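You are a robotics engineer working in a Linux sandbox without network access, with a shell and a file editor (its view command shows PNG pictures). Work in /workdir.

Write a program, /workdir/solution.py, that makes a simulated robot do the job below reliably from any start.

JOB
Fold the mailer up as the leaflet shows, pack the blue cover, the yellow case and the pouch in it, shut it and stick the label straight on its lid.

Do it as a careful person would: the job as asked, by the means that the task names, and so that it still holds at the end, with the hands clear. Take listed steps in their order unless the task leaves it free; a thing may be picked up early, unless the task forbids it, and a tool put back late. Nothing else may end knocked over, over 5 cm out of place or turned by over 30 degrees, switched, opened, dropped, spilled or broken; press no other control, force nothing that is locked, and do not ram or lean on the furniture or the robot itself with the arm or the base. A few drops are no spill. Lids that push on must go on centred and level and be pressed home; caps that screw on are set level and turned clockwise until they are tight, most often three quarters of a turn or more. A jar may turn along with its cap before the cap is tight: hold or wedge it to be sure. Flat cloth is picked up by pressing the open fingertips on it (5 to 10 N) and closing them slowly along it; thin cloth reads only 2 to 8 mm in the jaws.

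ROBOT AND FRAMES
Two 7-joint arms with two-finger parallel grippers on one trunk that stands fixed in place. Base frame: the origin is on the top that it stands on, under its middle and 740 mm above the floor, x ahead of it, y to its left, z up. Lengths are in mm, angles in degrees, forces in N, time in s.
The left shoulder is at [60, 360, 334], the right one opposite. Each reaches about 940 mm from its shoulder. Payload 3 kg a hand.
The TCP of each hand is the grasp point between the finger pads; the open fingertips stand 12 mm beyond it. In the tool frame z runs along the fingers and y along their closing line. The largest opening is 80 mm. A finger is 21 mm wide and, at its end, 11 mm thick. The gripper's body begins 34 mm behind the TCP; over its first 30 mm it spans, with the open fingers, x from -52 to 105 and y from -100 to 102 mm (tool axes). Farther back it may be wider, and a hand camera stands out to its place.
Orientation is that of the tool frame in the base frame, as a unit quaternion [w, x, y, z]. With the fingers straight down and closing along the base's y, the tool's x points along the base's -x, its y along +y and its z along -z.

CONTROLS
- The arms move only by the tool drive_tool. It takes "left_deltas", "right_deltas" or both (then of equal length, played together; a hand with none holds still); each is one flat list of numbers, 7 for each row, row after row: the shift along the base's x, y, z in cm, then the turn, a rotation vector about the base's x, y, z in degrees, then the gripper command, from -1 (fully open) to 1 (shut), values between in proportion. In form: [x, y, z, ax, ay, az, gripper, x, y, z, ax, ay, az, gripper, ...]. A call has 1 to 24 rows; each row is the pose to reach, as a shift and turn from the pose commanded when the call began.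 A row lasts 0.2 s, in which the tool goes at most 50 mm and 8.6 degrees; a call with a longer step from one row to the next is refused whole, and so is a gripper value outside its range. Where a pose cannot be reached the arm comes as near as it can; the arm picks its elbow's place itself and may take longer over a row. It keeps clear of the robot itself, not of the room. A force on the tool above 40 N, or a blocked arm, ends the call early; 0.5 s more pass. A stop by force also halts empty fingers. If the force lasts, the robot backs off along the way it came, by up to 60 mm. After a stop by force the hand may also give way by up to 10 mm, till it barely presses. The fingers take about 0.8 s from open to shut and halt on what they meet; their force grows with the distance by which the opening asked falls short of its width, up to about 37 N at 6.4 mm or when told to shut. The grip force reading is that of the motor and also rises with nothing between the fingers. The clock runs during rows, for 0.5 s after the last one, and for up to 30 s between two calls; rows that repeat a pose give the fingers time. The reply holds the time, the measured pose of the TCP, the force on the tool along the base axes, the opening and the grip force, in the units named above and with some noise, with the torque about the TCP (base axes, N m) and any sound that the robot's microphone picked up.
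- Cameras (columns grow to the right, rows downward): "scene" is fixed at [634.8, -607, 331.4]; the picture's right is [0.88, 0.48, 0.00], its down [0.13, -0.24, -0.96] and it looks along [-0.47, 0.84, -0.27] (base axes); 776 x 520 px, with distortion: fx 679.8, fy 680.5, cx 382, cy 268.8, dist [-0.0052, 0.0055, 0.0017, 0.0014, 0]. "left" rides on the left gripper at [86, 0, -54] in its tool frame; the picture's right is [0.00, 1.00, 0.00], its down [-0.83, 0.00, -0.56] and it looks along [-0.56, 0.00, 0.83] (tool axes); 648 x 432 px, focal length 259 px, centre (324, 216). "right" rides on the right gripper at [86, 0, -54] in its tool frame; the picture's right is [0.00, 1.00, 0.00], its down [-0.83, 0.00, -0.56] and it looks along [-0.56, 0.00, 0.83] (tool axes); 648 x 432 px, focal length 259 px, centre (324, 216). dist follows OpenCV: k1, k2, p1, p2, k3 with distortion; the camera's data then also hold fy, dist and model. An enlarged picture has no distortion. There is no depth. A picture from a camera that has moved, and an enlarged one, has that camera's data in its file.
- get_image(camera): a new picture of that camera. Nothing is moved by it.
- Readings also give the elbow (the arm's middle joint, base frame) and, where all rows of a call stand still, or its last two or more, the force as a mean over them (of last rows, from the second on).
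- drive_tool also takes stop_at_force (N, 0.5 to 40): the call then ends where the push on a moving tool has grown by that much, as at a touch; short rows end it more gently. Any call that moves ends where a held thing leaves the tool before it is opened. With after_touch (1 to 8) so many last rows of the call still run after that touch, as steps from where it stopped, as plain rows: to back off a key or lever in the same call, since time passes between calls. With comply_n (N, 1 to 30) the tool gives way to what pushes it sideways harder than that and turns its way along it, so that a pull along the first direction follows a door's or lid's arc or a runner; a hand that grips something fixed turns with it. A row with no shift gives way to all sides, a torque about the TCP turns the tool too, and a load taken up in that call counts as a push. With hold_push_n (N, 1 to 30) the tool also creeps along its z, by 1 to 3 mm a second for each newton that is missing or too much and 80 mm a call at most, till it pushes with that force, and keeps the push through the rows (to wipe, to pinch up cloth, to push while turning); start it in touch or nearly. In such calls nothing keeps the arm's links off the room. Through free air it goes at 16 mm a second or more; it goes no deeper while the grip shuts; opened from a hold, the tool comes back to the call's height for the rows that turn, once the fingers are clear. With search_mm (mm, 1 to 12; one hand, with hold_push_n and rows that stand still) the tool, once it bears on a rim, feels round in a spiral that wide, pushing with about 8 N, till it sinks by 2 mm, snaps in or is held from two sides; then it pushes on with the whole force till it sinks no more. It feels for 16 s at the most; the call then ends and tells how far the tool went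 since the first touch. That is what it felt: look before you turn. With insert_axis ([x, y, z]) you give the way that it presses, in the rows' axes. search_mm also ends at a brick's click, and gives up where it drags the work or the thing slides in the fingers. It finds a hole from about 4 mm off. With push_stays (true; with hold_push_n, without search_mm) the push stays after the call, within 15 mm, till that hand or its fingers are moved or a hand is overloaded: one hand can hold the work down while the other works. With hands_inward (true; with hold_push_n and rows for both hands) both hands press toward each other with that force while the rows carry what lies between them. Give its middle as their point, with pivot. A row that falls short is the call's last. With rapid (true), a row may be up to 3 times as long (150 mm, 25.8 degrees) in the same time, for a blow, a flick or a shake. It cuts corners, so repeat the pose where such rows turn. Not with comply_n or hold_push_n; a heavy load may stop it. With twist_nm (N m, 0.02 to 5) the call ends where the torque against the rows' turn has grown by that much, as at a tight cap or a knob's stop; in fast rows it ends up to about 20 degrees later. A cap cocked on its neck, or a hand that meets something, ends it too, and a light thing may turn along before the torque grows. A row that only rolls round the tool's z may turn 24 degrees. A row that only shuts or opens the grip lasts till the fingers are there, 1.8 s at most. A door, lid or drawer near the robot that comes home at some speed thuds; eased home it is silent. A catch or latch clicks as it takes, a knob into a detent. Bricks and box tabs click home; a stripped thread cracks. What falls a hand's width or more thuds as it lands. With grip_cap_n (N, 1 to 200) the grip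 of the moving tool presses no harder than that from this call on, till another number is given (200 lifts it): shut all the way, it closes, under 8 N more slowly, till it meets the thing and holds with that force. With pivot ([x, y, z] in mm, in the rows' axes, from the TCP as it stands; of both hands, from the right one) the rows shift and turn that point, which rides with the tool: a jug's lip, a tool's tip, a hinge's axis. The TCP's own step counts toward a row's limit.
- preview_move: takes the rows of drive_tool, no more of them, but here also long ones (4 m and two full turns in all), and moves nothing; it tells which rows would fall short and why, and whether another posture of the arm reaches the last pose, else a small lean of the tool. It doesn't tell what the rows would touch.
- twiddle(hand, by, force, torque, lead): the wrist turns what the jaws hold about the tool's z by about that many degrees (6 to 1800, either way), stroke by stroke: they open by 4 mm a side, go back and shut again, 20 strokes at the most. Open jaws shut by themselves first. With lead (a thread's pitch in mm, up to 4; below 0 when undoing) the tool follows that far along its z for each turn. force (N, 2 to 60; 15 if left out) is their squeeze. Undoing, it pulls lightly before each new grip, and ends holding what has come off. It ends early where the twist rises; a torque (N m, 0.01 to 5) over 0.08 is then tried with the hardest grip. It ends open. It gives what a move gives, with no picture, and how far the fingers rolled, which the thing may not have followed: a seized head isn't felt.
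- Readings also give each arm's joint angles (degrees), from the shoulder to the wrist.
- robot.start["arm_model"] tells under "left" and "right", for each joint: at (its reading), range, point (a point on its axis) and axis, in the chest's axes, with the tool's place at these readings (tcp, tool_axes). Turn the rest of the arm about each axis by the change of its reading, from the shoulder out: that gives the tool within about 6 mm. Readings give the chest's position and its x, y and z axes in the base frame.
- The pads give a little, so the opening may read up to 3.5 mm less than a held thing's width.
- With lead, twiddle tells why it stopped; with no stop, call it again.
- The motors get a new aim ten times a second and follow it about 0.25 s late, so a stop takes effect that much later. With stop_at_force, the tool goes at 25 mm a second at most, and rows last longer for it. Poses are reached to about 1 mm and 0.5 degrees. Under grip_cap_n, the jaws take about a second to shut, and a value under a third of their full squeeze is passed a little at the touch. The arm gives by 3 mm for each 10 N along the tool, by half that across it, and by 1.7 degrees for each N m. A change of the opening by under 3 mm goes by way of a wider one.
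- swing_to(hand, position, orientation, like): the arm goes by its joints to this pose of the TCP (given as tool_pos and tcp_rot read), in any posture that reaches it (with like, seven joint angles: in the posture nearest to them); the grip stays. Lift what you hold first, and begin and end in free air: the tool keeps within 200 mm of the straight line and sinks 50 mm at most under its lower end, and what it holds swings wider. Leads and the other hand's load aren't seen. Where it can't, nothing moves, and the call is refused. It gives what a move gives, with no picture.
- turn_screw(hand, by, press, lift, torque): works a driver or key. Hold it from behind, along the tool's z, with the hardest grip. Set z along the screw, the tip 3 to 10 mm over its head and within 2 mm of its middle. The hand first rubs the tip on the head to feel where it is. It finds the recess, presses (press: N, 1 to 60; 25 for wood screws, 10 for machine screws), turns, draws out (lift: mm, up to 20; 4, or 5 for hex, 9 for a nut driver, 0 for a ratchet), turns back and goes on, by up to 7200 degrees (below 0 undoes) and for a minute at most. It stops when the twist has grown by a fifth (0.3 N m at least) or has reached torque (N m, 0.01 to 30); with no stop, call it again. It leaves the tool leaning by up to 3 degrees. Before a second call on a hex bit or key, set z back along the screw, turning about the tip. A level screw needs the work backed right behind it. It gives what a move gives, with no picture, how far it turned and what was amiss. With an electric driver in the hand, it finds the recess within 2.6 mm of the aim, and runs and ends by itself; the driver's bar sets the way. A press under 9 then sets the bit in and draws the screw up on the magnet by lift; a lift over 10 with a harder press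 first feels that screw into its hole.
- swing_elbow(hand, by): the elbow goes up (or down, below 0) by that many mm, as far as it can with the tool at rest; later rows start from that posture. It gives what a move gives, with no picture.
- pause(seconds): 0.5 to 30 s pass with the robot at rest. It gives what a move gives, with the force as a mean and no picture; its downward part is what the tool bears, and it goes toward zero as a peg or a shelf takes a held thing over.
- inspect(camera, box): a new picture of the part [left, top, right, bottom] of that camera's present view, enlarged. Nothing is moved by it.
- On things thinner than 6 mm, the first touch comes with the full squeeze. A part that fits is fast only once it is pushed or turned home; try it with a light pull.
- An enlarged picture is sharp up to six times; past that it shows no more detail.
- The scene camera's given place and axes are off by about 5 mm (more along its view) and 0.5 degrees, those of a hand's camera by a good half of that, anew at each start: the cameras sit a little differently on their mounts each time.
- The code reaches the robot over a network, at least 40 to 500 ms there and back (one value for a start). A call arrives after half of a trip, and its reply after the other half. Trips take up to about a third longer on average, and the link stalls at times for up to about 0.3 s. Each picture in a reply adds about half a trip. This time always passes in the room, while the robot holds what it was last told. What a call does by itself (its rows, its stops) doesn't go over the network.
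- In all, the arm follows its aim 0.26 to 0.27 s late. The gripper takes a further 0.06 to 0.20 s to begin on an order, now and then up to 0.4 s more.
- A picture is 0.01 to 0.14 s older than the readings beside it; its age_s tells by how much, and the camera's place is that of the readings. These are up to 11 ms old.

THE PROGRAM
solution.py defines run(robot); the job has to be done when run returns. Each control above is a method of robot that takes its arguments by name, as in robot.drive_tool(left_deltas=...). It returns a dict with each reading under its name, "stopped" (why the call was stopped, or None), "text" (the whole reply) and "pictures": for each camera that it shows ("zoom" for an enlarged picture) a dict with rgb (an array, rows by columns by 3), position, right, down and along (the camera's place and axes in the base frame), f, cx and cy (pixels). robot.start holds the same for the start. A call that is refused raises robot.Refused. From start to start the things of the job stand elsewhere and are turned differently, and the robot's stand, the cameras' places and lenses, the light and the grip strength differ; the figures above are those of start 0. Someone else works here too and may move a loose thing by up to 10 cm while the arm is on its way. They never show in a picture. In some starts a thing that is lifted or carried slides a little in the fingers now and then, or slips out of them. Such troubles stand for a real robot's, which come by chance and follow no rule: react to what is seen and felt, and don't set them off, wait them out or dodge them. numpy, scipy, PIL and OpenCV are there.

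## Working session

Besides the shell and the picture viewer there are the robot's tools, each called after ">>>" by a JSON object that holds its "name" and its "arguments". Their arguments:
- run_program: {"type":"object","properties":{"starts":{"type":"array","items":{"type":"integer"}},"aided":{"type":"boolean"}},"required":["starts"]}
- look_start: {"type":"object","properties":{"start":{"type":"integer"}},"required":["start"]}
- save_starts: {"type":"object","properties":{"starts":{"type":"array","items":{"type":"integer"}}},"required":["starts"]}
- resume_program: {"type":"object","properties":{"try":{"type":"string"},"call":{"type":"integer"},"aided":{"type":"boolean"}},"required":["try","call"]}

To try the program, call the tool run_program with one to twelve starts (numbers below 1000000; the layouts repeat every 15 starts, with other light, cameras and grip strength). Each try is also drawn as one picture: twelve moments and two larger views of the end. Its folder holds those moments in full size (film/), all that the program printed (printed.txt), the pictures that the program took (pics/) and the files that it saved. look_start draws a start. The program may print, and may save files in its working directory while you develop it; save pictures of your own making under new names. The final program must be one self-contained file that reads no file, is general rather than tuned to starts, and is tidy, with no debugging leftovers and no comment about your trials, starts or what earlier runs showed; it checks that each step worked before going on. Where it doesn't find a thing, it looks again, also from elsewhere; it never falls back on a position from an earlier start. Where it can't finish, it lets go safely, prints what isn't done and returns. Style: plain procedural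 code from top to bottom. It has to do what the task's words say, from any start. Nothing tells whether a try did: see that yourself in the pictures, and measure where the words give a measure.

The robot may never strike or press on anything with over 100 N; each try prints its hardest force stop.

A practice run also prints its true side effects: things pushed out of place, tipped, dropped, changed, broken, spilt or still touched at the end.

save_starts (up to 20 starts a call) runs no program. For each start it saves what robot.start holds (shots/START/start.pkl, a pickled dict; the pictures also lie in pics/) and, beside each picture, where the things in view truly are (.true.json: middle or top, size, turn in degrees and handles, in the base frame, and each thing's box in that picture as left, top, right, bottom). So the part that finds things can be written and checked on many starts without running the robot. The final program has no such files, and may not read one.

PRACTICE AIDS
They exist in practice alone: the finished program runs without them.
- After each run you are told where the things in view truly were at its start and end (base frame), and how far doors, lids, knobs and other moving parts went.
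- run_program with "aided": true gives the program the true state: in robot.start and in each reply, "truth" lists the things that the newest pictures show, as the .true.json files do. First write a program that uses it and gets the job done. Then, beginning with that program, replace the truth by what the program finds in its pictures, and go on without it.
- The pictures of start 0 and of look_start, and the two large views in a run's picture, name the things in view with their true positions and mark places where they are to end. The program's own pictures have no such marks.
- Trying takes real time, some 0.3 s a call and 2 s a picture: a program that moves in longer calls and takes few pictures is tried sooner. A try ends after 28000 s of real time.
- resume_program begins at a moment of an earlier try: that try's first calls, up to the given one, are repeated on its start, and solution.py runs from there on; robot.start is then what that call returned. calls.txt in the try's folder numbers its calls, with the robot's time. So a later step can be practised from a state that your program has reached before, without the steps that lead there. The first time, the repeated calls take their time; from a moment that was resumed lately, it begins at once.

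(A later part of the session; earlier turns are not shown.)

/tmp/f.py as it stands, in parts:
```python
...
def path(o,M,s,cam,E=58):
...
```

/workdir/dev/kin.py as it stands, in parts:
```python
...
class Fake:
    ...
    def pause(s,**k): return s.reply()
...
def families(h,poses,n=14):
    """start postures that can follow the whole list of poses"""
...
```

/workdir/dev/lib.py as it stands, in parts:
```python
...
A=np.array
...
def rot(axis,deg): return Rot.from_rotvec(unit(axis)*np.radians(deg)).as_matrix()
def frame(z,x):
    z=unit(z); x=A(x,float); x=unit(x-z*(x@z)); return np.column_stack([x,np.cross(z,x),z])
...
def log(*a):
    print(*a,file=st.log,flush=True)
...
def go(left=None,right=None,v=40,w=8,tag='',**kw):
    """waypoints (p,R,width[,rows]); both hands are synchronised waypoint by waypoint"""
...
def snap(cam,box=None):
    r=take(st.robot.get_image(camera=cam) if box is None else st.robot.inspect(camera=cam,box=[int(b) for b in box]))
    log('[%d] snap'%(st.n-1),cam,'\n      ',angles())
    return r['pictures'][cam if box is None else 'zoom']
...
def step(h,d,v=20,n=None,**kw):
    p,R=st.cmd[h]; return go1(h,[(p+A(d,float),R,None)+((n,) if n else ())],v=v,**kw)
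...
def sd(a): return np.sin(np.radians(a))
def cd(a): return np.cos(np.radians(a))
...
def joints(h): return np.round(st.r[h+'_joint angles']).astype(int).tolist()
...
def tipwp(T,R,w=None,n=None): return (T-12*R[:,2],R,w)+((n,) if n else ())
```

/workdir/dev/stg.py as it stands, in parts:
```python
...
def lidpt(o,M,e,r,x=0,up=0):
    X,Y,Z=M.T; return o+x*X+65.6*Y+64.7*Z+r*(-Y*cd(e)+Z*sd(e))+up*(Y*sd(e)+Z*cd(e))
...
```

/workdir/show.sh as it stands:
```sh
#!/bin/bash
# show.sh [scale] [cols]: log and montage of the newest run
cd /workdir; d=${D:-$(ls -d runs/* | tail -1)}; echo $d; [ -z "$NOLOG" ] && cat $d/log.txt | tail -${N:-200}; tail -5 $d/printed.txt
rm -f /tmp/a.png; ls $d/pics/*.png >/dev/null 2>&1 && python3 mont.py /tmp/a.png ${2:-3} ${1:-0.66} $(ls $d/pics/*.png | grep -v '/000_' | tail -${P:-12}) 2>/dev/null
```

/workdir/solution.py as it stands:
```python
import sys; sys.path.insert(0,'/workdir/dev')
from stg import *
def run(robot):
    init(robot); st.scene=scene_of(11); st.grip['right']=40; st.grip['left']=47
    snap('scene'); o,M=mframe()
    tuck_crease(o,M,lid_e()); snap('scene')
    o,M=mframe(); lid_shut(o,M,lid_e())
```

```bash
cd /workdir; cat dev/stg.py
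```

```text
from lib import *
def pinch_flat(o,M):
    X,Y,Z=M.T; z=Y*cd(45)+X*sd(45); R=frame(z,-np.cross(Z,z)); p=o-95*X-114*Y+1.5*Z
    return p,R,z
def C_slide():
    o,M=mframe(); X,Y,Z=M.T
    go(right=[(A([400,-150,300]),down(180),0)])
    p,R,z=pinch_flat(o,M)
    swing('left',p-80*z+120*Z+A([40,0,0]),R,like=[36,60,-2,86,-8,118,-96])
    go(left=[(p-50*z+A([20,0,0]),R,30),(p-30*z,R,30)]); go(left=[(p,R,30)],v=10); go(left=[(p,R,0,3)])
    o,M=slide('left',o,M,[(290,264,91),(315,335,180)]); X,Y,Z=M.T
    p,R=st.cmd['left']; log(joints('left'))
    go(left=[(p,R,40,3),(p-40*R[:,2]+A([30,0,0]),R),(p-40*R[:,2]+A([40,0,150]),R)])
def D_hold():
    o,M=mframe(); X,Y,Z=M.T
    R=frame(-Z*cd(22)+sd(22)*Y,-Y); p=o+15*X-36*Y+18.5*Z
    swing('left',p+100*Z+A([30,0,0]),R,like=[-34,29,-2,155,-113,-20,-14])
    go(left=[(p-25*R[:,2],R,60),(p-6*R[:,2],R,60)]); touch('left',R[:,2],v=2); hold('left',25); log(joints('left'))
def D_fold():
    o,M=mframe(); X,Y,Z=M.T
    def aim(p,l=0): return rot(Y,-l)@frame(-Y*cd(p)-Z*sd(p),Z)
    def P(x,r,t): return o+x*X+59*Y+1.5*Z+r*(Y*cd(t)+Z*sd(t))
    R1=aim(48,18)
    go(right=[tipwp(P(-62,256,0)+80*Z,R1,0)])
    go(right=[tipwp(P(-62,256,0)-19*Z,R1)],v=20); go(right=[tipwp(P(-62,233,0)-19*Z,R1),tipwp(P(-62,231,0)+4*Z,R1),tipwp(P(-62,222,4),R1)],v=6)
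    def Q(t): return tipwp(P(-62+t*.3,215,t),aim(np.interp(t,[10,60],[48,22]),np.interp(t,[10,50],[18,0])))
    go(right=[Q(t) for t in range(10,96,5)],v=20,tag='95')
    def C(t):
        R=aim(np.interp(t,[100,140],[22,35])); return tipwp(P(-20,48,t)+1.5*(Y*sd(t)-Z*cd(t))+10.5*R[:,0]*np.clip((t-90)/40,0,1),R)
    go(right=[C(92)],v=15,tag='down')
    go(right=[C(t) for t in range(95,151,5)],v=10,tag='150'); pause(8)
    go(right=[C(t) for t in range(140,49,-10)]+[(C(50)[0]+90*Y+10*Z,None)],v=20,tag='back')
def E_back():
    o,M=mframe(); X,Y,Z=M.T
    p,R=st.cmd['left']
    go(left=[(p-30*R[:,2],R),(p-60*Y+100*Z+A([30,0,0]),R)],right=[(None,None),(A([400,-100,300]),None)])
    p,R,z=pinch_flat(o,M)
    swing('left',p-60*z+120*Z+A([40,0,0]),R,like=[60,50,-20,110,-30,130,-96])
    go(left=[(p-50*z+A([20,0,0]),R,30),(p-30*z,R,30)]); go(left=[(p,R,30)],v=10); go(left=[(p,R,0,3)])
    o,M=slide('left',o,M,[(345,320,170),(358,270,135),(355,252,115),(320,250,100)]); X,Y,Z=M.T
    p,R=st.cmd['left']; log(joints('left'))
    go(left=[(p,R,30,3),(p-40*R[:,2]+A([10,0,0]),R)])
def E_front():
    o,M=mframe(); X,Y,Z=M.T
    R=frame(Y,X); p=o+60*X-104*Y+1.5*Z
    go(left=[(p-60*Y-70*X,R,30),(p-45*Y,R,30)]); go(left=[(p,R,30)],v=10); go(left=[(p,R,0,3)])
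    go(left=arc(p,R,o-59*Y+1.5*Z,-X,0,90,5),tag='F90'); log(joints('left'))
def ear(h,o,M,s,t,th):
    X,Y,Z=M.T; out=s*X; u=cd(th)*t*Y+sd(th)*Z; m=sd(th)*t*Y-cd(th)*Z
    H=o+105*out+t*59*Y+1.5*Z; R=frame(-out*cd(22)-u*sd(22),u)
    def W(a,lead,w=40,up=0,n=None): return tipwp(H+a*out+(lead+29.2)*m+35*u+up*Z,R,w,n)
    go1(h,[W(85,25,up=15)],tag='ear'); go1(h,[W(44,25),W(44,25,n=2)],v=20)
    go1(h,[W(44,-5),W(38,-22),W(28,-35),W(-14,-35)],v=8,tag='sweep')
    go1(h,[W(-14,-35,14,n=4)],tag='squeeze'); pause(6)
    go1(h,[W(-14,-35,40,n=3),W(20,-35),W(85,-35,up=15)],v=15,tag='out'); log(joints(h))
def wall(h,o,M,s,like,E=58):
    X,Y,Z=M.T; out=s*X; H=o+108*out+1.5*Z-5*Y; w=42
    def d(a): return out*cd(a)+Z*sd(a)
    def pose(lead,E,w=w,n=None):
        R=frame(-d(E),-Y); return tipwp(lead+(9.2+w/2)*d(E-90),R,w,n)
    def lift(w1,c,E):
        Q=H+63.5*d(w1)+6.5*d(w1+c/2)+60*d(w1+c)-1.5*d(w1+c+90)
        return pose(Q-20*d(max(w1+c,E)),E)
    def back(z,E,w=w,a=2.5,n=None):
        return tipwp(H+a*out+z*Z-w/2*d(E-90),frame(-d(E),-Y),w,n)
    swing(h,*pose(H+150*out+110*Z,E)[:2],like=like)
    go1(h,[pose(H+146*out-18*Z,E)],v=20); go1(h,[pose(H+121*out-18*Z,E)],v=10)
    K=A([(0,0),(10,8),(30,20),(60,38),(85,54)])
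    go1(h,[lift(a,np.interp(a,*K.T),E) for a in range(0,41,5)],v=12,tag='w40')
    go1(h,[lift(a,np.interp(a,*K.T),E) for a in range(45,86,5)],v=12,tag='w85')
    go1(h,[back(57,60,a=4),back(48,68)],v=6,w=4,tag='over')
    go1(h,[back(38,80),back(25,90)],v=6,w=4,tag='down'); log(joints(h))
    go1(h,[back(25,90,x,n=2) for x in(36,30,24,18)],tag='close')
    go1(h,[back(25,90,12,n=2),back(25,90,7,a=0.5,n=4)],tag='squeeze')
def fpose(o,M,x,r,th,skew):
    """pinch on the front wall standing at th degrees"""
    X,Y,Z=M.T; u=-Y*cd(th)+Z*sd(th); z=-u*cd(skew)-X*sd(skew)
    return o+x*X-59*Y+1.5*Z+r*u, frame(z,X*cd(skew)-u*sd(skew))
def E_back():
    o,M=mframe(); X,Y,Z=M.T
    p,R=st.cmd['left']
    go(left=[(p-30*R[:,2],R),(p-60*Y+100*Z+A([30,0,0]),R)],right=[(None,None),(A([420,-200,300]),None)])
    p,R=fpose(o,M,-95,55,0,-45); z=R[:,2]
    swing('left',p-60*z+120*Z+A([40,0,0]),R,like=[60,50,-20,110,-30,130,-96])
    go(left=[(p-50*z+A([20,0,0]),R,30),(p-30*z,R,30)]); go(left=[(p,R,30),(p,R,30,2)],v=10); go(left=[(p,R,0,3)])
    go(left=[fpose(o,M,-95,55,t,-45) for t in range(5,91,5)],tag='F90'); log(joints('left'))
    o,M=slide('left',o,M,[(345,320,170),(358,270,135),(355,252,120),(335,250,110)]); X,Y,Z=M.T; log(joints('left'))
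    go(left=[fpose(o,M,-95,55,t,-45) for t in range(85,49,-5)],tag='F50')
    p,R=st.cmd['left']
    go(left=[(p,R,40,3),(p-50*R[:,2],R)]); log(joints('left'))
def E_front(th=50):
    o,M=mframe(); X,Y,Z=M.T
    go(left=[(*fpose(o,M,0,120,th,0),40),(*fpose(o,M,92,90,th,18),40),(None,None,None,2)]); go(left=[fpose(o,M,80,48,th,18),(None,None,None,2)],v=10); go(left=[(None,None,0,3)])
    go(left=[fpose(o,M,80,48,t,18) for t in range(th,91,5)]+[(None,None,None,2)],tag='F90'); log(joints('left'))
def ear(h,o,M,s,t,th,r=40):
    X,Y,Z=M.T; out=s*X; u=cd(th)*t*Y+sd(th)*Z; m=sd(th)*t*Y-cd(th)*Z
    H=o+105*out+t*59*Y+1.5*Z; R=frame(-out*cd(22)-u*sd(22),u)
    def W(a,lead,w=40,up=0,n=None): return tipwp(H+a*out+(lead+29.2)*m+r*u+up*Z,R,w,n)
    go1(h,[W(75,25,up=45)],tag='ear'); go1(h,[W(50,25,up=12),W(44,25),W(44,25,n=2)],v=20)
    go1(h,[W(44,-5),W(38,-22),W(28,-35),W(-14,-35)],v=8,tag='sweep')
    go1(h,[W(-14,-35,14,n=4)],tag='squeeze'); pause(6)
    go1(h,[W(-14,-35,40,n=3),W(20,-35),W(50,-35,up=12),W(75,-35,up=45)],v=15,tag='out'); log(joints(h))
def wallpose(o,M,s,z,cam=-1,y=-5):
    X,Y,Z=M.T; return o+105*s*X+y*Y+z*Z,frame(-Z,cam*Y)
def G_swap():
    o,M=mframe(); X,Y,Z=M.T
    go(right=[(*wallpose(o,M,-1,80),30),(None,None,None,2)]); go(right=[wallpose(o,M,-1,36),(None,None,None,2)],v=15); go(right=[(None,None,0,3)])
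    p,R=st.cmd['left']
    go(left=[(p,R,30,3),(p-60*R[:,2],R),(A([400,450,250]),R)])
    o,M=slide('right',o,M,[(335,200,90),(305,140,55)]); log(joints('right'))
def G_ears():
    o,M=mframe(); X,Y,Z=M.T
    R=frame(-X*cd(22)-Z*sd(22),Z)
    swing('left',o+200*X-113*Y+130*Z,R,like=[9,38,-25,128,67,88,10])
    ear('left',o,M,1,-1,88); ear('left',o,M,1,1,84)
def slide2(hs,o,M,poses,**kw):
    loc={h:(M.T@(st.cmd[h][0]-o),M.T@st.cmd[h][1]) for h in hs}; cur=A([o[0],o[1],np.degrees(np.arctan2(M[1,0],M[0,0]))]); w={h:[] for h in hs}
    for q in poses:
        q=A(q,float); d=q-cur; d[2]=(d[2]+180)%360-180; k=int(max(np.linalg.norm(d[:2])/10,abs(d[2])/3))+1
        for i in range(1,k+1):
            c=cur+d*i/k; Mi=rot(Z,c[2])
            for h in hs: w[h].append((A([c[0],c[1],0])+Mi@loc[h][0],Mi@loc[h][1],None,1))
        cur=cur+d
    go(**w,tag='slide',**kw); return A([cur[0],cur[1],0]),rot(Z,cur[2])
def wall(h,o,M,s,like,cam,y0,to,E=58):
    X,Y,Z=M.T; out=s*X; H=o+108*out+1.5*Z+y0*Y; w=42
    def d(a): return out*cd(a)+Z*sd(a)
    def pose(lead,E,w=w,n=None):
        R=frame(-d(E),cam*Y); return tipwp(lead+(9.2+w/2)*d(E-90),R,w,n)
    def lift(w1,c,E):
        Q=H+63.5*d(w1)+6.5*d(w1+c/2)+60*d(w1+c)-1.5*d(w1+c+90)
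        return pose(Q-20*d(max(w1+c,E)),E)
    def back(z,E,w=w,a=2.5,n=None):
        return tipwp(H+a*out+z*Z-w/2*d(E-90),frame(-d(E),cam*Y),w,n)
    swing(h,*pose(H+150*out+110*Z,E)[:2],like=like)
    go1(h,[pose(H+146*out-18*Z,E)],v=20); go1(h,[pose(H+121*out-18*Z,E)],v=10)
    K=A([(0,0),(10,8),(30,20),(60,38),(85,54)])
    go1(h,[lift(a,np.interp(a,*K.T),E) for a in range(0,86,5)],v=12,tag='w85')
    go1(h,[back(57,60,a=4),back(48,68),back(38,80),back(27,90)],v=6,w=4,tag='down'); log(joints(h))
    st.strict=False
    go1(h,[back(27,90,x,n=2) for x in(36,30,25)],tag='close')
    o,M=slide2(['left','right'],o,M,[to]); X,Y,Z=M.T; out=s*X
    p,R=st.cmd[h]
    go1(h,[(p,R,None,12)],hold_push_n=15,tag='press15')
    p,R=st.cmd[h]; p=p+out*(105-(p-o)@out)
    go1(h,[(p,R,9,8)],hold_push_n=15,tag='close9')
    go1(h,[(None,None,9,12)],hold_push_n=28,tag='press28')
    go1(h,[(None,None,9,6)],tag='still')
    st.strict=True
def fgrip(o,M,s,r,th,x=80):
    X,Y,Z=M.T; u=-Y*cd(th)+Z*sd(th)
    return o+s*x*X-59*Y+1.5*Z+r*u, frame(-u*cd(18)-s*X*sd(18),s*X)
def let_go(h,park):
    p,R=st.cmd[h]; go1(h,[(p,R,30,3),(p-60*R[:,2],R),(A(park,float),R)],tag='let go')
def take_front(h,o,M,s,th=85):
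    go1(h,[(*fgrip(o,M,s,130,th,105),30)]); go1(h,[fgrip(o,M,s,85,th,92),(None,None,None,2)]); go1(h,[fgrip(o,M,s,48,th),(None,None,None,2)],v=12); go1(h,[(None,None,0,3)],tag='F grip'); log(joints(h))
def G_swap():
    o,M=mframe(); X,Y,Z=M.T
    let_go('left',[400,450,250]); step('right',60*Z)
    take_front('right',o,M,-1)
    o,M=slide('right',o,M,[(325,200,90),(305,140,55)]); log(joints('right'))
def wall(h,o,M,s,like,cam,y0,to,E=58):
    X,Y,Z=M.T; out=s*X; H=o+108*out+1.5*Z+y0*Y; w=42
    def d(a): return out*cd(a)+Z*sd(a)
    def pose(lead,E,w=w,n=None):
        R=frame(-d(E),cam*Y); return tipwp(lead+(9.2+w/2)*d(E-90),R,w,n)
    def lift(w1,c,E):
        Q=H+63.5*d(w1)+6.5*d(w1+c/2)+60*d(w1+c)-1.5*d(w1+c+90)
        return pose(Q-20*d(max(w1+c,E)),E)
    def back(z,E,w=w,a=2.5,n=None):
        return tipwp(H+a*out+z*Z-w/2*d(E-90),frame(-d(E),cam*Y),w,n)
    swing(h,*pose(H+150*out+110*Z,E)[:2],like=like)
    go1(h,[pose(H+148*out-20*Z,E)],v=20); go1(h,[pose(H+126*out-20*Z,E)],v=10)
    K=A([(0,0),(10,8),(30,20),(60,38),(85,54)])
    go1(h,[lift(a,np.interp(a,*K.T),E) for a in range(0,86,5)],v=12,tag='w85')
    go1(h,[back(57,60,a=4),back(48,68),back(38,80),back(27,90)],v=6,w=4,tag='down'); log(joints(h))
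    st.strict=False
    go1(h,[back(27,90,x,n=2) for x in(36,30,25)],tag='close')
    o,M=slide2(['left','right'],o,M,[to]); X,Y,Z=M.T; out=s*X
    p,R=st.cmd[h]
    go1(h,[(p,R,None,12)],hold_push_n=15,tag='press15')
    p,R=st.cmd[h]; p=p+out*(105-(p-o)@out)
    go1(h,[(p,R,9,8)],hold_push_n=15,tag='close9')
    for k in range(3):
        r=go1(h,[(None,None,9,12)],hold_push_n=28,tag='press28')
        if 'heard' in r: break
    st.strict=True
def wing(h,o,M,s,like,ph=19):
    X,Y,Z=M.T; out=s*X; u=sd(ph)*Y+cd(ph)*Z; m=cd(ph)*Y-sd(ph)*Z
    H=o+98*out+65.6*Y+64.7*Z+48*u; R=frame(-out*cd(4)-u*sd(4),u)
    def W(a,lead,w=40,up=0,n=None): return tipwp(H+a*out+(lead+29.2)*m+up*Z,R,w,n)
    go1(h,[(None,None,40,1)]); swing(h,*W(100,20,up=40)[:2],like=like)
    go1(h,[W(75,20),W(40,20),W(40,20,n=2)],v=20,tag='wing')
    go1(h,[W(40,-12),W(35,-28)],v=8,tag='sweep1'); go1(h,[W(22,-40),W(0,-38),W(-20,-35)],v=8,tag='sweep2')
    go1(h,[W(-20,-35,12,n=4)],tag='squeeze'); pause(6)
    go1(h,[W(-20,-35,40,n=3),W(20,-35),W(75,-35,up=30)],v=15,tag='out'); log(joints(h))
def up_from_wall(h):
    p,R=st.cmd[h]; go1(h,[(p+4*Z,R,30,4),(p+70*Z,R),(p+90*Z+A([70,0,0]),R)],tag='up')
def wall(h,o,M,s,like,cam,y0,to):
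    X,Y,Z=M.T; out=s*X; H=o+108*out+1.5*Z+y0*Y; L=62 if abs(y0)<8 else 65
    def d(a): return out*cd(a)+Z*sd(a)
    def pose(lead,E): return tipwp(lead+34.2*d(E-90),frame(-d(E),cam*Y),50)
    def lift(w1):
        c=np.interp(w1,[0,10,30,60,85],[0,8,20,38,54]); E=np.interp(w1,[20,70],[55,44])
        Q=H+63.5*d(w1)+6.5*d(w1+c/2)+np.interp(w1,[10,60],[L+1,56])*d(w1+c)-1.5*d(w1+c+90)
        return pose(Q-20*d(max(w1+c,E)),E)
    def back(z,E,w,n=None): return tipwp(H+2.5*out+z*Z-w/2*d(E-90),frame(-d(E),cam*Y),w,n)
    swing(h,*pose(H+150*out+110*Z,55)[:2],like=like)
    go1(h,[pose(H+152*out-20*Z,55)],v=20); go1(h,[lift(0)],v=10)
    go1(h,[lift(a) for a in range(5,86,5)],v=14,tag='w85')
    go1(h,[back(45,55,50)],v=6,w=4,tag='over')
    go1(h,[back(40,72,50),back(34,84,50),back(27,90,42,3)],v=6,w=4,tag='down'); log(joints(h))
    go1(h,[back(27,90,x,n=2) for x in(36,30,25)],tag='close')
    o,M=slide2(['left','right'],o,M,[to]); X,Y,Z=M.T; out=s*X
    p,R=st.cmd[h]
    go1(h,[(p,R,None,10)],hold_push_n=15,tag='press15')
    p,R=st.cmd[h]; p=p+out*(105-(p-o)@out)
    go1(h,[(p,R,9,8)],hold_push_n=15,tag='close9')
    for k in range(3):
        r=go1(h,[(None,None,9,12)],hold_push_n=28,tag='press28')
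        if 'heard' in r: break
    return o,M
def pack(name,o,M,zrest,h='right'):
    X,Y,Z=M.T; t=st.truth[name]; c=A(t['centre'],float); ax=az(t['yaw'])
    ax=ax*np.sign(ax@X); R=frame(-Z,-ax); g=A([c[0],c[1],24.])
    go1(h,[(A([c[0],c[1],230]),R,70)]); go1(h,[(g+40*Z,R),(g+40*Z,R,None,2)]); go1(h,[(g,R),(g,R,None,2)],v=15); go1(h,[(g,R,0,4)],tag='grip '+name)
    go1(h,[(g+30*Z,R)],v=15); pause(1,'weigh')
    Rl=rot(X,15)@frame(-Z,-X); q=o-15*Y+max(45,zrest+8+10+7)*Z; up=-Rl[:,2]
    go1(h,[(g+110*Z,R),(q+90*up,Rl),(None,None,None,2)]); go1(h,[(q,Rl),(None,None,None,2)],v=15,tag='in')
    w=st.r[h+'_width']
    go1(h,[(q,Rl,w+7,4)],tag='release'); go1(h,[(q+90*up,Rl)],v=20,tag='out'); snap(h)
    log(name,M.T@(A(st.truth[name]['centre'])-o),st.truth[name]['yaw'],st.truth[name]['tilt'])
def pack(name,o,M,zrest,h='left'):
    X,Y,Z=M.T; t=st.truth[name]; c=A(t['centre'],float); ax=az(t['yaw'])
    ax=ax*np.sign(ax@az(60)); R=frame(-Z,ax); g=A([c[0],c[1],24.])
    go1(h,[(A([c[0],c[1],130]),R,70)]); go1(h,[(g+40*Z,R),(g+40*Z,R,None,2)]); go1(h,[(g,R),(g,R,None,2)],v=15); go1(h,[(g,R,0,4)],tag='grip '+name); log(joints(h))
    go1(h,[(g+30*Z,R)],v=15); pause(1,'weigh')
    Rl=rot(X,15)@frame(-Z,X); q=o-15*Y+max(45,zrest+8+10+7)*Z; up=-Rl[:,2]
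    go1(h,[(g+110*Z,R),(q+90*up,Rl),(None,None,None,2)]); go1(h,[(q,Rl),(None,None,None,2)],v=15,tag='in'); log(joints(h))
    w=st.r[h+'_width']
    go1(h,[(q,Rl,w+7,4)],tag='release'); go1(h,[(q+90*up,Rl)],v=20,tag='out'); snap(h)
    log(name,M.T@(A(st.truth[name]['centre'])-o),st.truth[name]['yaw'],st.truth[name]['tilt'])
def pack(name,o,M,zrest,h='left'):
    X,Y,Z=M.T; t=st.truth[name]; c=A(t['centre'],float); ax=az(t['yaw'])
    ax=ax*np.sign(ax@az(60)); R=frame(-Z,ax); g=A([c[0],c[1],24.])
    Rl=rot(X,15)@frame(-Z,X); q=o-15*Y+max(45,zrest+8+10+7)*Z; up=-Rl[:,2]
    via=[o-110*Y+150*Z,o-110*Y-170*X+150*Z]
    go1(h,[(via[0],Rl,70),(via[1],R),(A([c[0],c[1],110]),R),(g+40*Z,R),(g+40*Z,R,None,2)]); go1(h,[(g,R),(g,R,None,2)],v=15); go1(h,[(g,R,0,4)],tag='grip '+name); log(joints(h))
    go1(h,[(g+30*Z,R)],v=15)
    go1(h,[(g+90*Z,R),(via[1],R),(via[0],Rl),(q+90*up,Rl),(None,None,None,2)]); snap(h); go1(h,[(q,Rl),(None,None,None,2)],v=15,tag='in'); log(joints(h))
    w=st.r[h+'_width']
    go1(h,[(q,Rl,w+7,4)],tag='release'); go1(h,[(q+90*up,Rl)],v=20,tag='out'); snap(h)
    log(name,M.T@(A(st.truth[name]['centre'])-o),st.truth[name]['yaw'],st.truth[name]['tilt'])
def lidpt(o,M,e,r,x=0,up=0):
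    X,Y,Z=M.T; return o+x*X+65.6*Y+64.7*Z+r*(-Y*cd(e)+Z*sd(e))+up*(Y*sd(e)+Z*cd(e))
def tuckpose(o,M,e,th,s=-1,x=92,d=33,pitch=8,L=114.5):
    X,Y,Z=M.T; t=-Y*cd(e-th)+Z*sd(e-th)
    return lidpt(o,M,e,L,s*x)+d*t,frame(-s*X*cd(pitch)+t*sd(pitch),-t)
def presser(o,M,e,r=85,up=3):
    X,Y,Z=M.T; return tipwp(lidpt(o,M,e,r,-5,up)+9.2*Y*(e>3),frame(-Z,-X),0)
def tuck_a(o,M,e0=111):
    X,Y,Z=M.T
    go(left=[(None,None,60,1)]); swing('left',*tuckpose(o,M,e0,0,1,x=180),like=[-74,23,38,147,21,106,-182])
    go(left=[tuckpose(o,M,e0,0,1,x=120),(None,None,None,2)]); go(left=[tuckpose(o,M,e0,0,1),(None,None,None,2)],v=15); snap('left'); go(left=[(None,None,0,4)],tag='pinch')
    K=A([(e0,0),(108,30),(100,60),(85,82),(65,92),(45,93)])
    for a,b in zip(K,K[1:]):
        go(left=[tuckpose(o,M,*(a+(b-a)*t),1) for t in np.linspace(0,1,7)[1:]],v=20,tag=str(b)); log(moment('left')); snap('scene')
def tippose(o,M,e,th,back=0,x=50,d=45,skew=50):
    X,Y,Z=M.T; t=-Y*cd(e-th)+Z*sd(e-th); z=-t*cd(skew)-X*sd(skew)
    return lidpt(o,M,e,114.5,x)+d*t-back*z,frame(z,-t)
def sqpose(o,M,e,a,front,w,n=None,phi=0,x=-50):
    """tips a beyond the lid's top edge, front finger's inner face `front` before the lid"""
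    X,Y,Z=M.T; l=-Y*cd(e-phi)+Z*sd(e-phi); nn=-Y*sd(e-phi)-Z*cd(e-phi)
    return tipwp(lidpt(o,M,e,114.5+a,x,-front)-w/2*nn,frame(-l,-X),w,n)
def tippose(o,M,e,th,back=0,x=-40,d=46,skew=20):
    X,Y,Z=M.T; t=-Y*cd(e-th)+Z*sd(e-th); z=-t*cd(skew)+X*sd(skew)
    return lidpt(o,M,e,114.5,x)+d*t-back*z,frame(z,-X)
def sqpose(o,M,e,a,front,w,n=None,phi=0,x=50):
    """tips a beyond the lid's top edge, front finger's inner face `front` before the lid"""
    X,Y,Z=M.T; l=-Y*cd(e-phi)+Z*sd(e-phi); nn=-Y*sd(e-phi)-Z*cd(e-phi)
    return tipwp(lidpt(o,M,e,114.5+a,x,-front)-w/2*nn,frame(-l,X),w,n)
def lid_e():
    return 180-st.truth['mailer back wall']['now']-st.truth['mailer lid']['now']
def pack(name,o,M,zrest,h='left'):
    X,Y,Z=M.T; t=st.truth[name]; c=A(t['centre'],float); ax=az(t['yaw'])
    ax=ax*np.sign(ax@az(60)); R=frame(-Z,ax); g=A([c[0],c[1],24.])
    Rl=rot(X,15)@frame(-Z,X); q=o-9*Y+max(47,zrest+28)*Z; up=-Rl[:,2]
    via=[o-110*Y+150*Z,o-110*Y-150*X+150*Z]
    go1(h,[(via[0],Rl,70),(via[1],R),(A([c[0],c[1],110]),R),(g+40*Z,R),(g+40*Z,R,None,2)]); go1(h,[(g,R),(g,R,None,2)],v=15); go1(h,[(g,R,0,4)],tag='grip '+name)
    go1(h,[(g+30*Z,R)],v=15)
    go1(h,[(g+90*Z,R),(via[1],R),(via[0],Rl),(q+90*up,Rl),(None,None,None,2)]); go1(h,[(q,Rl),(None,None,None,2)],v=15,tag='in')
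    w=st.r[h+'_width']
    go1(h,[(q,Rl,w+7,4),(q+90*up,Rl)],v=20,tag='out')
    o,M=mframe(); log(name,(M.T@(A(st.truth[name]['centre'])-o)).round(),st.truth[name]['yaw'],st.truth[name]['tilt'])
def tippose(o,M,e,th,b=34,pitch=None,w=0,x=35,n=None):
    """outer finger's tip edge on the tuck, b from its crease"""
    X,Y,Z=M.T; d=lambda a:-Y*cd(a)+Z*sd(a); a=e-th if pitch is None else pitch
    P=lidpt(o,M,e,114.5,x)+b*d(e-th)+(1.5*d(e-th+90)-w/2*d(a+90) if pitch is not None else 0)
    return tipwp(P,frame(-d(a),-X),w,n)
def backer(o,M,e,back=0,s=82,x=38,ang=28):
    X,Y,Z=M.T; l=-Y*cd(e)+Z*sd(e); n=-Y*sd(e)-Z*cd(e); R=frame(-X*cd(ang)+n*sd(ang),n)
    return tipwp(lidpt(o,M,e,s,x,3+back)-10.5*R[:,0]+back*X,R,0)
def sqpose(o,M,e,a,front,w,n=None,phi=0,x=0):
    """tips a beyond the lid's top edge, front finger's inner face `front` before the lid"""
    X,Y,Z=M.T; l=-Y*cd(e-phi)+Z*sd(e-phi); nn=-Y*sd(e-phi)-Z*cd(e-phi)
    return tipwp(lidpt(o,M,e,114.5+a,x,-front)-w/2*nn,frame(-l,-X),w,n)
def tuck_crease(o,M,e):
    X,Y,Z=M.T
    go(left=[(None,None,0,1)],right=[(None,None,50,1)])
    swing('left',*backer(o,M,e,60)[:2],like=[-13,31,-21,159,51,101,61])
    p,R,_=tippose(o,M,e,0,75); R=tippose(o,M,e,15)[1]
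    swing('right',p+20*Z,R,like=[52,19,27,104,-16,62,28])
    go(right=[(p,R),(tippose(o,M,e,0)[0],R),(None,None,None,2)],v=15); go(right=[tippose(o,M,e,15,n=5)],tag='pinch')
    go(right=[tippose(o,M,e,th) for th in range(20,int(e)-4,5)],v=20,tag='fold')
    go(left=[backer(o,M,e,15),(None,None,None,2)]); go(left=[backer(o,M,e),(None,None,None,2)],v=8,tag='backer'); snap('scene')
    go(right=[tippose(o,M,e,e,pitch=8,w=14,n=4)]+[tippose(o,M,e,th,pitch=p,w=w) for th,p,w in[(120,18,24),(130,22,28),(140,26,32),(150,28,32),(158,30,32)]],v=5,w=4,tag='push'); snap('scene')
    pause(4)
    go(right=[tippose(o,M,e,th,b,pitch=30,w=32) for th,b in[(140,34),(120,36),(95,40),(70,60)]],left=[(None,None),(None,None),backer(o,M,e,15),backer(o,M,e,70)],v=12,tag='off')
def lid_shut(o,M,e):
    X,Y,Z=M.T
    go(right=[sqpose(o,M,e,40,32,46,phi=8),sqpose(o,M,e,12,32,46,phi=8),(None,None,None,2)],v=20,tag='above')
    go(right=[sqpose(o,M,e,-34*cd(180-th),1.5+34*sd(th),w,phi=8*(th<130)) for th,w in[(100,42),(115,38),(130,32),(145,25)]]+[sqpose(o,M,e,-26,9,11,4)],v=5,tag='squeeze'); snap('scene')
    go(right=[sqpose(o,M,a,-26,9,11) for a in np.linspace(e,45,12)[1:]],v=20,tag='carry'); pause(3); snap('scene')
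    def Q(e,phi,w,up=1.5):
        nn=-Y*sd(e-phi)-Z*cd(e-phi); l=-Y*cd(e-phi)+Z*sd(e-phi)
        return tipwp(lidpt(o,M,e,88.5,0,up)+w/2*nn,frame(-l,-X),w)
    go(right=[Q(43,-10,24),Q(41,-25,44),Q(38,-40,66),Q(35,-55,80)],v=10,w=4,tag='turn'); snap('scene')
    def D(e): return tipwp(lidpt(o,M,e,88.5,0,1.5)-40*Y,frame(-Z,-X),80)
    go(right=[D(a) for a in(30,25,20,15,10)],v=5,tag='down'); snap('scene')
    go(right=[D(5),D(0),D(-3)],v=3,stop_at_force=12,tag='home'); pause(4); snap('scene')
    step('right',60*Z,v=8,tag='up'); pause(3); snap('scene')
def backer(o,M,e,back=0,s=82,x=40,ang=24,p=32):
    X,Y,Z=M.T; l=-Y*cd(e)+Z*sd(e); n=-Y*sd(e)-Z*cd(e); R=frame((-X*cd(p)-l*sd(p))*cd(ang)+n*sd(ang),n)
    return tipwp(lidpt(o,M,e,s,x,3+min(back,20))-10.5*R[:,0]+back*X,R,0)
```

```bash
cd /workdir; cat dev/kin.py dev/tools.py dry.py m.sh; cat /tmp/lay.py; python3 /tmp/lay.py; ls runs | tail -5
```

```text
import numpy as np, pickle
from scipy.spatial.transform import Rotation as Rot
A=np.array
MODEL=pickle.load(open('/workdir/shots/0/start.pkl','rb'))['arm_model']
CH=A([0,0,334.])
def rod(a,t):
    K=A([[0,-a[2],a[1]],[a[2],0,-a[0]],[-a[1],a[0],0]]); return np.eye(3)+np.sin(t)*K+(1-np.cos(t))*K@K
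def fk(h,q):
    m=MODEL[h]; R=np.eye(3); t=np.zeros(3); P=[];W=[]
    for i in range(7):
        p=A(m['point'][i]); a=A(m['axis'][i]); a=a/np.linalg.norm(a)
        P.append(R@p+t+CH); W.append(R@a)
        Q=rod(a,np.radians(q[i]-m['at'][i])); t=t+R@(p-Q@p); R=R@Q
    return R@A(m['tcp'])+t+CH,R@A(m['tool_axes']).T,A(P),A(W)
def ik(h,p,R,q0,it=80,center=0.05):
    rg=A(MODEL[h]['range']); q=A(q0,float); mid=rg.mean(1); half=(rg[:,1]-rg[:,0])/2
    for k in range(it):
        t,Q,P,W=fk(h,q)
        e=np.r_[(p-t)/300,Rot.from_matrix(R@Q.T).as_rotvec()]
        J=np.vstack([np.cross(W,t-P).T/300,W.T])
        Ji=J.T@np.linalg.inv(J@J.T+1e-4*np.eye(6))
        u=(q-mid)/half
        d=Ji@e-(np.eye(7)-Ji@J)@(center*u**3*(k<it-10)*3)
        d*=min(1,0.3/max(1e-9,abs(d).max()))
        q=np.clip(q+np.degrees(d),rg[:,0],rg[:,1])
        if center==0 and np.linalg.norm(e)<1e-4: break
    t,Q,P,W=fk(h,q)
    err=np.linalg.norm(p-t)+np.degrees(Rot.from_matrix(R@Q.T).magnitude())*3
    return q,err,np.minimum(q-rg[:,0],rg[:,1]-q).min()
def solutions(h,p,R,n=12,seed=0):
    rg=A(MODEL[h]['range']); r=np.random.default_rng(seed); out=[]
    for k in range(n):
        q0=A([r.uniform(-60,100),r.uniform(-30,60),r.uniform(-40,40),r.uniform(80,160),r.uniform(-120,120),r.uniform(0,150),r.uniform(-190,100)])
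        q,e,m=ik(h,A(p,float),R,q0)
        if e<1 and not any(abs(q-o[0]).max()<25 for o in out): out.append((np.round(q),round(m)))
    return sorted(out,key=lambda o:-o[1])
def follow(h,q,poses,verbose=False):
    """IK continuation; returns joints, worst error, least margin"""
    q=A(q,float); we=0; wm=999; out=[]
    for p,R in poses:
        q,e,m=ik(h,A(p,float),R,q,it=25,center=0.02); we=max(we,e); wm=min(wm,m); out.append((q,e,m))
    return q,we,wm,out
class Fake:
    """kinematic stand-in for the robot: reports reach trouble only"""
    class Refused(Exception): pass
    def __init__(s,ql=None,qr=None,truth=None):
        s.q={'left':A(ql if ql is not None else [-34.8,-31,4.3,160.4,2.8,50.5,-33.]),'right':A(qr if qr is not None else [39.5,26.2,4.2,93.5,-2.1,60.4,44.4])}
        s.c={h:fk(h,s.q[h])[:2] for h in s.q}; s.w={'left':80,'right':80}; s.truth=truth or []; s.start=s.reply()
    def reply(s,**x):
        r={'time':0,'text':'','stopped':None,'truth':s.truth,**x}
        for h in s.q:
            p,R=s.c[h]; qq=Rot.from_matrix(R).as_quat()
            r.update({h+'_tool_pos':p.tolist(),h+'_tcp_rot':[qq[3],*qq[:3]],h+'_wrist_force':[0,0,0],h+'_moment':[0,0,0],h+'_width':s.w[h],h+'_gripper_force':0,h+'_joint angles':s.q[h].round().tolist()})
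        return r
    def drive_tool(s,**k):
        x={}
        for h in s.q:
            d=k.get(h+'_deltas')
            if not d: continue
            d=A(d).reshape(-1,7); p0,R0=s.c[h]
            P=[(p0+10*r[:3],Rot.from_rotvec(np.radians(r[3:6])).as_matrix()@R0) for r in d]
            s.q[h],e,m,_=follow(h,s.q[h],P); s.c[h]=P[-1]; s.w[h]=40*(1-d[-1,6])
            x['IK'+h[0]]='%s err%.0f margin%.0f q%s'%('BAD' if e>2 or m<3 else '',e,m,s.q[h].round().astype(int).tolist())
        return s.reply(**x)
    def swing_to(s,hand,position,orientation,like=None):
        o=orientation; R=Rot.from_quat([*o[1:],o[0]]).as_matrix()
        s.q[hand],e,m=ik(hand,A(position),R,like if like else s.q[hand]); s.c[hand]=(A(position),R)
        return s.reply(IK='%s err%.0f margin%.0f'%('BAD' if e>2 else '',e,m))
    def pause(s,**k): return s.reply()
    def get_image(s,camera): return s.reply(pictures={camera:None})
    def inspect(s,**k): return s.reply(pictures={'zoom':None})
def families(h,poses,n=14):
    """start postures that can follow the whole list of poses"""
    dense=[]
    for (p,R),(p1,R1) in zip(poses,poses[1:]):
        rv=Rot.from_matrix(R1@R.T).as_rotvec(); k=int(max(np.linalg.norm(p1-p)/40,np.degrees(np.linalg.norm(rv))/10))+1
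        dense+=[(p+(p1-p)*i/k,Rot.from_rotvec(rv*i/k).as_matrix()@R) for i in range(1,k+1)]
    for q,m in solutions(h,poses[0][0],poses[0][1],n):
        q1,e,m1,_=follow(h,q,dense)
        if e<2: print('   ',q.astype(int).tolist(),'->',q1.round().astype(int).tolist(),'margin %.0f'%min(m,m1))
def wrist(h,q):
    t,R,P,W=fk(h,q)
    a=np.linalg.lstsq(np.c_[W[4],-W[5]],P[5]-P[4],rcond=None)[0]; return P[4]+a[0]*W[4],W[5],P[3],t,R
def lowest(h,q):
    """rough lowest points of the wrist links"""
    c,a6,el,t,R=wrist(h,q); f=t-210*R[:,2]
    return np.round(c),round(min(c[2]-60,(c-90*a6)[2]-50,f[2]-55))
import numpy as np, json, cv2
from PIL import Image
A=np.array
def load(f):
    c=json.load(open(f[:-4]+'.json')); c['rgb']=A(Image.open(f).convert('RGB'))
    for k in('position','right','down','along'): c[k]=A(c[k])
    return c
def proj(c,P):
    d=A(P,float)-c['position']; z=d@c['along']
    return np.stack([c['cx']+c['f']*(d@c['right'])/z,c['cy']+c.get('fy',c['f'])*(d@c['down'])/z],-1)
def rect(c,o,yaw,xr,yr,s,z=3):
    X,Y=np.meshgrid(np.arange(xr[0],xr[1],1/s),np.arange(yr[1],yr[0],-1/s))
    a=np.radians(yaw)
    P=np.stack([o[0]+X*np.cos(a)-Y*np.sin(a),o[1]+X*np.sin(a)+Y*np.cos(a),X*0+z],-1)
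    uv=proj(c,P).astype(np.float32)
    return cv2.remap(c['rgb'],uv[...,0]-.5,uv[...,1]-.5,cv2.INTER_CUBIC)
def grid(im,xr,yr,s,step=20):
    im=im.copy(); ov=im.copy()
    for x in range(int(np.ceil(xr[0]/step))*step,xr[1],step):
        u=int((x-xr[0])*s); cv2.line(ov,(u,0),(u,im.shape[0]),(0,0,255),1); cv2.putText(im,str(x),(u+1,10),0,.35,(255,255,0),1)
    for y in range(int(np.ceil(yr[0]/step))*step,yr[1],step):
        v=int((yr[1]-y)*s); cv2.line(ov,(0,v),(im.shape[1],v),(0,0,255),1); cv2.putText(im,str(y),(1,v-1),0,.35,(255,255,0),1)
    return cv2.addWeighted(im,.8,ov,.2,0)
# dry.py x y yaw ql qr : kinematic dry run of solution.py
import sys,os,json,runpy; sys.path.insert(0,'/workdir/dev'); import kin
os.makedirs('/tmp/dry',exist_ok=True); os.chdir('/tmp/dry'); open('log.txt','w').close()
a=sys.argv[1:]; q=[json.loads(x) for x in a[3:]]+[None,None]
runpy.run_path('/workdir/solution.py')['run'](kin.Fake(q[0],q[1],[{'name':'mailer','centre':[float(a[0]),float(a[1]),2],'yaw':float(a[2]),'tilt':0}]+[{'name':n,'centre':[x,-100,14],'yaw':85,'tilt':0} for n,x in(('blue cover',140),('yellow case',220),('pouch',300))]))
import re
for l in open('log.txt'):
    if 'IK' in l: print(l.split('|')[0],l[l.index('IK'):].strip())
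#!/bin/bash
cd /workdir; W=400 ./l.sh $1 $2 | sed -E 's/ (lbe|lfe|liw|low|lwt|rbe|rfe|riw|row|rwt)=[0-9]+//g; s/the commanded pose is now the measured one//; s/stopped in //' | cut -c1-${C:-260}
import json,glob,pickle
for s in range(15):
    T={}
    for f in glob.glob('shots/%d/pics/*.true.json'%s):
        d=json.load(open(f))
        for t in (d if isinstance(d,list) else d.get('things',d)): T[t['name']]=t
    print(s,' '.join('%s(%d,%d,%d)'%(n[:4] if n!='label feeder' else 'feed',*T[n]['centre'][:2],T[n]['yaw']) if n in T else n+'?' for n in['mailer','blue cover','yellow case','pouch','label feeder','label']))
0 mail(231,250,97) blue(275,-148,-94) yell(198,-143,-94) pouc(126,-138,-94) feed(137,615,103) labe(174,623,103)
1 mail(221,233,92) blue(115,-141,93) yell(191,-138,93) pouc(264,-134,93) feed(198,627,101) labe(236,634,101)
2 mail(275,225,102) blue(180,-182,89) yell(257,-183,89) pouc(330,-184,89) feed(254,612,123) labe(286,633,123)
3 mail(197,250,84) blue(135,-125,89) yell(212,-126,89) pouc(285,-126,89) feed(153,611,117) labe(187,628,117)
4 mail(219,200,59) blue(314,-185,-93) yell(237,-181,-93) pouc(164,-178,-93) feed(211,549,105) labe(248,559,105)
5 mail(220,238,102) blue(107,-162,90) yell(184,-163,90) pouc(257,-163,90) feed(198,605,60) labe(231,586,60)
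6 mail(218,275,71) blue(127,-148,87) yell(204,-151,87) pouc(277,-155,87) feed(205,595,66) labe(240,579,66)
7 mail(210,211,92) blue(175,-166,78) yell(250,-182,78) pouc(322,-197,78) feed(210,546,97) labe(248,551,97)
8 mail(242,245,103) blue(115,-142,95) yell(192,-134,95) pouc(264,-128,95) label feeder? labe(148,624,63)
9 mail(244,242,92) blue(112,-153,89) yell(189,-154,89) pouc(262,-155,89) feed(203,575,90) labe(241,575,90)
10 mail(229,233,96) blue(265,-143,-88) yell(188,-146,-88) pouc(115,-149,-88) feed(125,619,98) labe(162,624,98)
11 mail(254,264,91) blue(135,-120,88) yell(212,-122,88) pouc(285,-124,88) feed(196,594,101) labe(233,601,101)
12 mail(209,259,81) blue(170,-76,-1) yell(168,-153,-1) pouc(167,-226,-1) feed(187,631,68) labe(222,616,68)
13 mail(256,202,99) blue(108,-155,82) yell(184,-166,82) pouc(256,-176,82) feed(208,637,67) labe(243,623,67)
14 mail(244,265,83) blue(178,-57,-1) yell(176,-134,-1) pouc(175,-207,-1) feed(147,627,68) labe(182,613,68)
047_start11
048_start11
049_start11
050_start11
051_start11
```

View /workdir/start0/pics/000_scene.png

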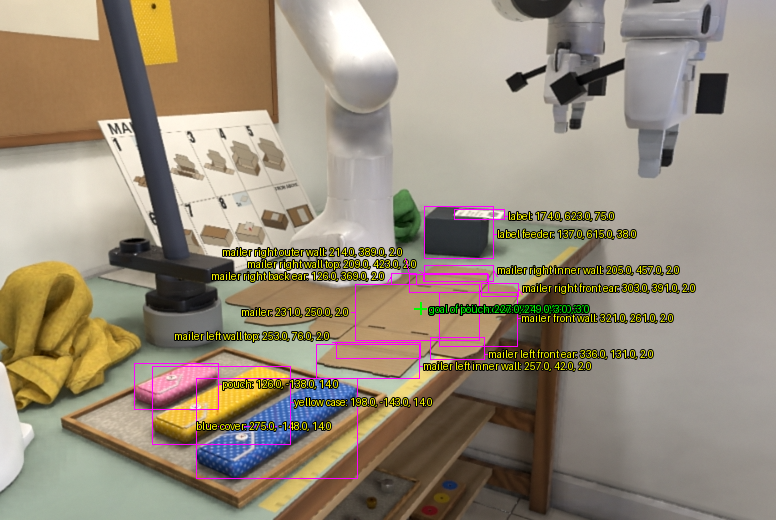

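```bash
cd /workdir; ls runs/050_start11 runs/050_start11/pics | head -80; tail -5 runs/050_start11/calls.txt; cat l.sh
```

```text
runs/050_start11:
calls.txt
film
film.png
log.txt
pics
printed.txt
solution.py

runs/050_start11/pics:
184_scene.json
184_scene.png
194_scene.json
194_scene.png
199_scene.json
199_scene.png
224_scene.json
224_scene.png
168 409.6 s drive_tool
169 411.8 s drive_tool
170 414.7 s drive_tool
171 418.4 s drive_tool
172 418.5 s get_image
#!/bin/bash
cd /workdir; ./show.sh ${1:-1} ${2:-2} | sed -E 's/ [a-z]+=-?0\b//g' | python3 -c "
import sys,re
s=sys.stdin.read(); s=re.sub(r' *\n {5,}',' ',s)
print('\n'.join(l[:${W:-270}] for l in s.split('\n')))"
```

View /workdir/runs/050_start11/pics/224_scene.png

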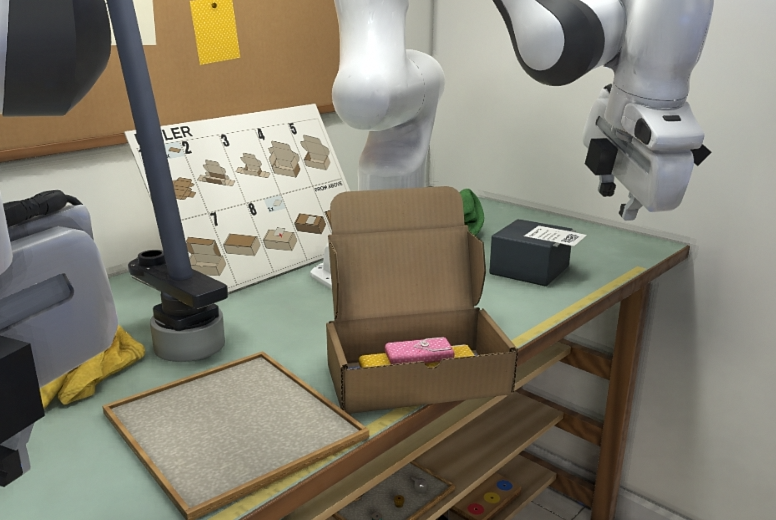

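```bash
cd /workdir; ls pics | head -30; ls runs | head -8; ls runs/00[1-3]*/pics | head -40
```

```text
002_start1
003_start1
004_start2
005_start11
006_start11
007_start11
008_start11
009_start1
runs/002_start1/pics:
000_left.json
000_left.png
000_right.json
000_right.png
000_scene.json
000_scene.png
001_zoom.json
001_zoom.png
002_zoom.json
002_zoom.png
003_zoom.json
003_zoom.png
004_zoom.json
004_zoom.png
005_zoom.json
005_zoom.png
006_zoom.json
006_zoom.png
007_zoom.json
007_zoom.png

runs/003_start1/pics:
000_left.json
000_left.png
000_right.json
000_right.png
000_scene.json
000_scene.png
005_right.json
005_right.png
```

```bash
cd /workdir
cat >> dev/stg.py <<'E'
def ldir(M,a): return -M[:,1]*cd(a)+Z*sd(a)
def tpinch(o,M,e,th,back=0,w=None,n=None):
    t=ldir(M,e-th); return (lidpt(o,M,e,114.5)+(46+back)*t,frame(-t,-M[:,0]),w)+((n,) if n else ())
def backB(o,M,gap=0,w=70):
    X,Y,Z=M.T; R=frame(-Y*cd(30)-Z*sd(30),Z)
    return tipwp(o+(66+gap)*Y+55*Z-10.5*R[:,0],R,w)
def vee(o,M,e,th,pitch=90,b=28,w=55,off=0):
    """front finger's inner tip edge on the tuck, b below its crease"""
    P=lidpt(o,M,e,114.5)+b*ldir(M,e-th)+(1.5+off)*ldir(M,e-th+90)
    return tipwp(P+w/2*ldir(M,pitch+90),frame(-ldir(M,pitch),-M[:,0]),w)
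def T1(o,M,e):
    p,R,_=tpinch(o,M,e,0,70); R=tpinch(o,M,e,12)[1]
    go(right=[(p+A([40,-150,30]),R,50),(p,R),(None,None,None,2)]); log(joints('right'))
    go(right=[(tpinch(o,M,e,0)[0],R),(None,None,None,2)],v=15); go(right=[tpinch(o,M,e,12,w=0,n=5)],tag='pinch')
    go(right=[tpinch(o,M,e,th) for th in np.linspace(12,e-3,16)[1:]],v=20,tag='fold'); pause(4); snap('scene')
    go(right=[tpinch(o,M,a,a-np.interp(a,[64,e],[8,3])) for a in np.linspace(e,64,10)[1:]],v=10,tag='carry'); pause(4); snap('scene')
    go(right=[tpinch(o,M,72,58),tpinch(o,M,80,60),tpinch(o,M,80,60,w=50,n=4),tpinch(o,M,80,60,50)],v=15,tag='let go'); log(joints('right'))
def T2(o,M,e,th):
    X,Y,Z=M.T
    go(right=[vee(o,M,e,th,off=40),vee(o,M,e,th,off=8),(None,None,None,2)],tag='above'); log(joints('right'))
    K=A([(e,th,90),(68,76,90),(55,92,90),(42,100,90),(30,102,88),(24,101,83),(19,99,77)])
    for a,b in zip(K,K[1:]):
        go(right=[vee(o,M,*(a+(b-a)*t)) for t in np.linspace(0,1,5)[1:]],v=8,tag=str(b)); snap('scene')
    def D(e,w=80): return tipwp(lidpt(o,M,e,68,0,1.5)-w/2*Y,frame(-Z,-X),w)
    go(right=[D(17,55)+(4,),D(15)+(4,)],tag='turn'); snap('scene')
    go(right=[D(10),D(5)],v=3,tag='down'); snap('scene')
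    go(right=[D(0),D(-3)],v=2,stop_at_force=12,tag='home'); pause(4); snap('scene')
    step('right',60*Z,v=8,tag='up'); pause(3); snap('scene')
E
cat > /tmp/k.py <<'E'
import sys; sys.path.insert(0,'/workdir/dev')
from stg import *; import kin
for x,y,yw in[(290,120,0),(270,120,0),(290,120,20)]:
    o=A([x,y,0.]); M=rot(Z,yw); print(x,y,yw)
    print(' T1'); kin.families('right',[tpinch(o,M,111,12,70)[:2],tpinch(o,M,111,12)[:2],tpinch(o,M,111,60)[:2],tpinch(o,M,111,108)[:2],tpinch(o,M,64,56)[:2],tpinch(o,M,80,60,50)[:2],vee(o,M,83,60,off=40)[:2],vee(o,M,19,99,77)[:2]],8)
    print(' back'); kin.families('left',[backB(o,M,40)[:2],backB(o,M)[:2]],8)
E
python3 /tmp/k.py
```

```text
290 120 0
 T1
    [64, 25, 7, 90, -6, 74, 73] -> [46, 18, 16, 142, 8, 9, 53] margin 21
 back
    [14, 16, -17, 167, 89, 64, -2] -> [17, 15, -10, 167, 98, 63, -1] margin 7
    [-67, 61, 30, 146, -141, -26, -172] -> [-67, 65, 34, 148, -139, -19, -173] margin 7
    [-37, 18, 30, 167, 83, 51, -1] -> [-33, 19, 35, 166, 93, 49, -3] margin 7
270 120 0
 T1
    [64, 24, 9, 92, -6, 74, 75] -> [48, 17, 17, 144, 7, 8, 56] margin 19
 back
    [-69, 61, 29, 149, -143, -25, -174] -> [-70, 66, 32, 151, -141, -17, -175] margin 8
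    [13, 15, -16, 169, 89, 64, -4] -> [16, 15, -9, 169, 99, 63, -4] margin 5
    [-37, 17, 30, 169, 84, 51, -3] -> [-33, 18, 36, 169, 94, 50, -5] margin 5
290 120 20
 T1
    [58, 21, 19, 97, -12, 71, 61] -> [30, 21, 30, 140, 1, 14, 36] margin 29
 back
    [81, -72, -151, 159, -159, -6, -168] -> [82, -80, -149, 159, -159, 2, -166] margin 5
```

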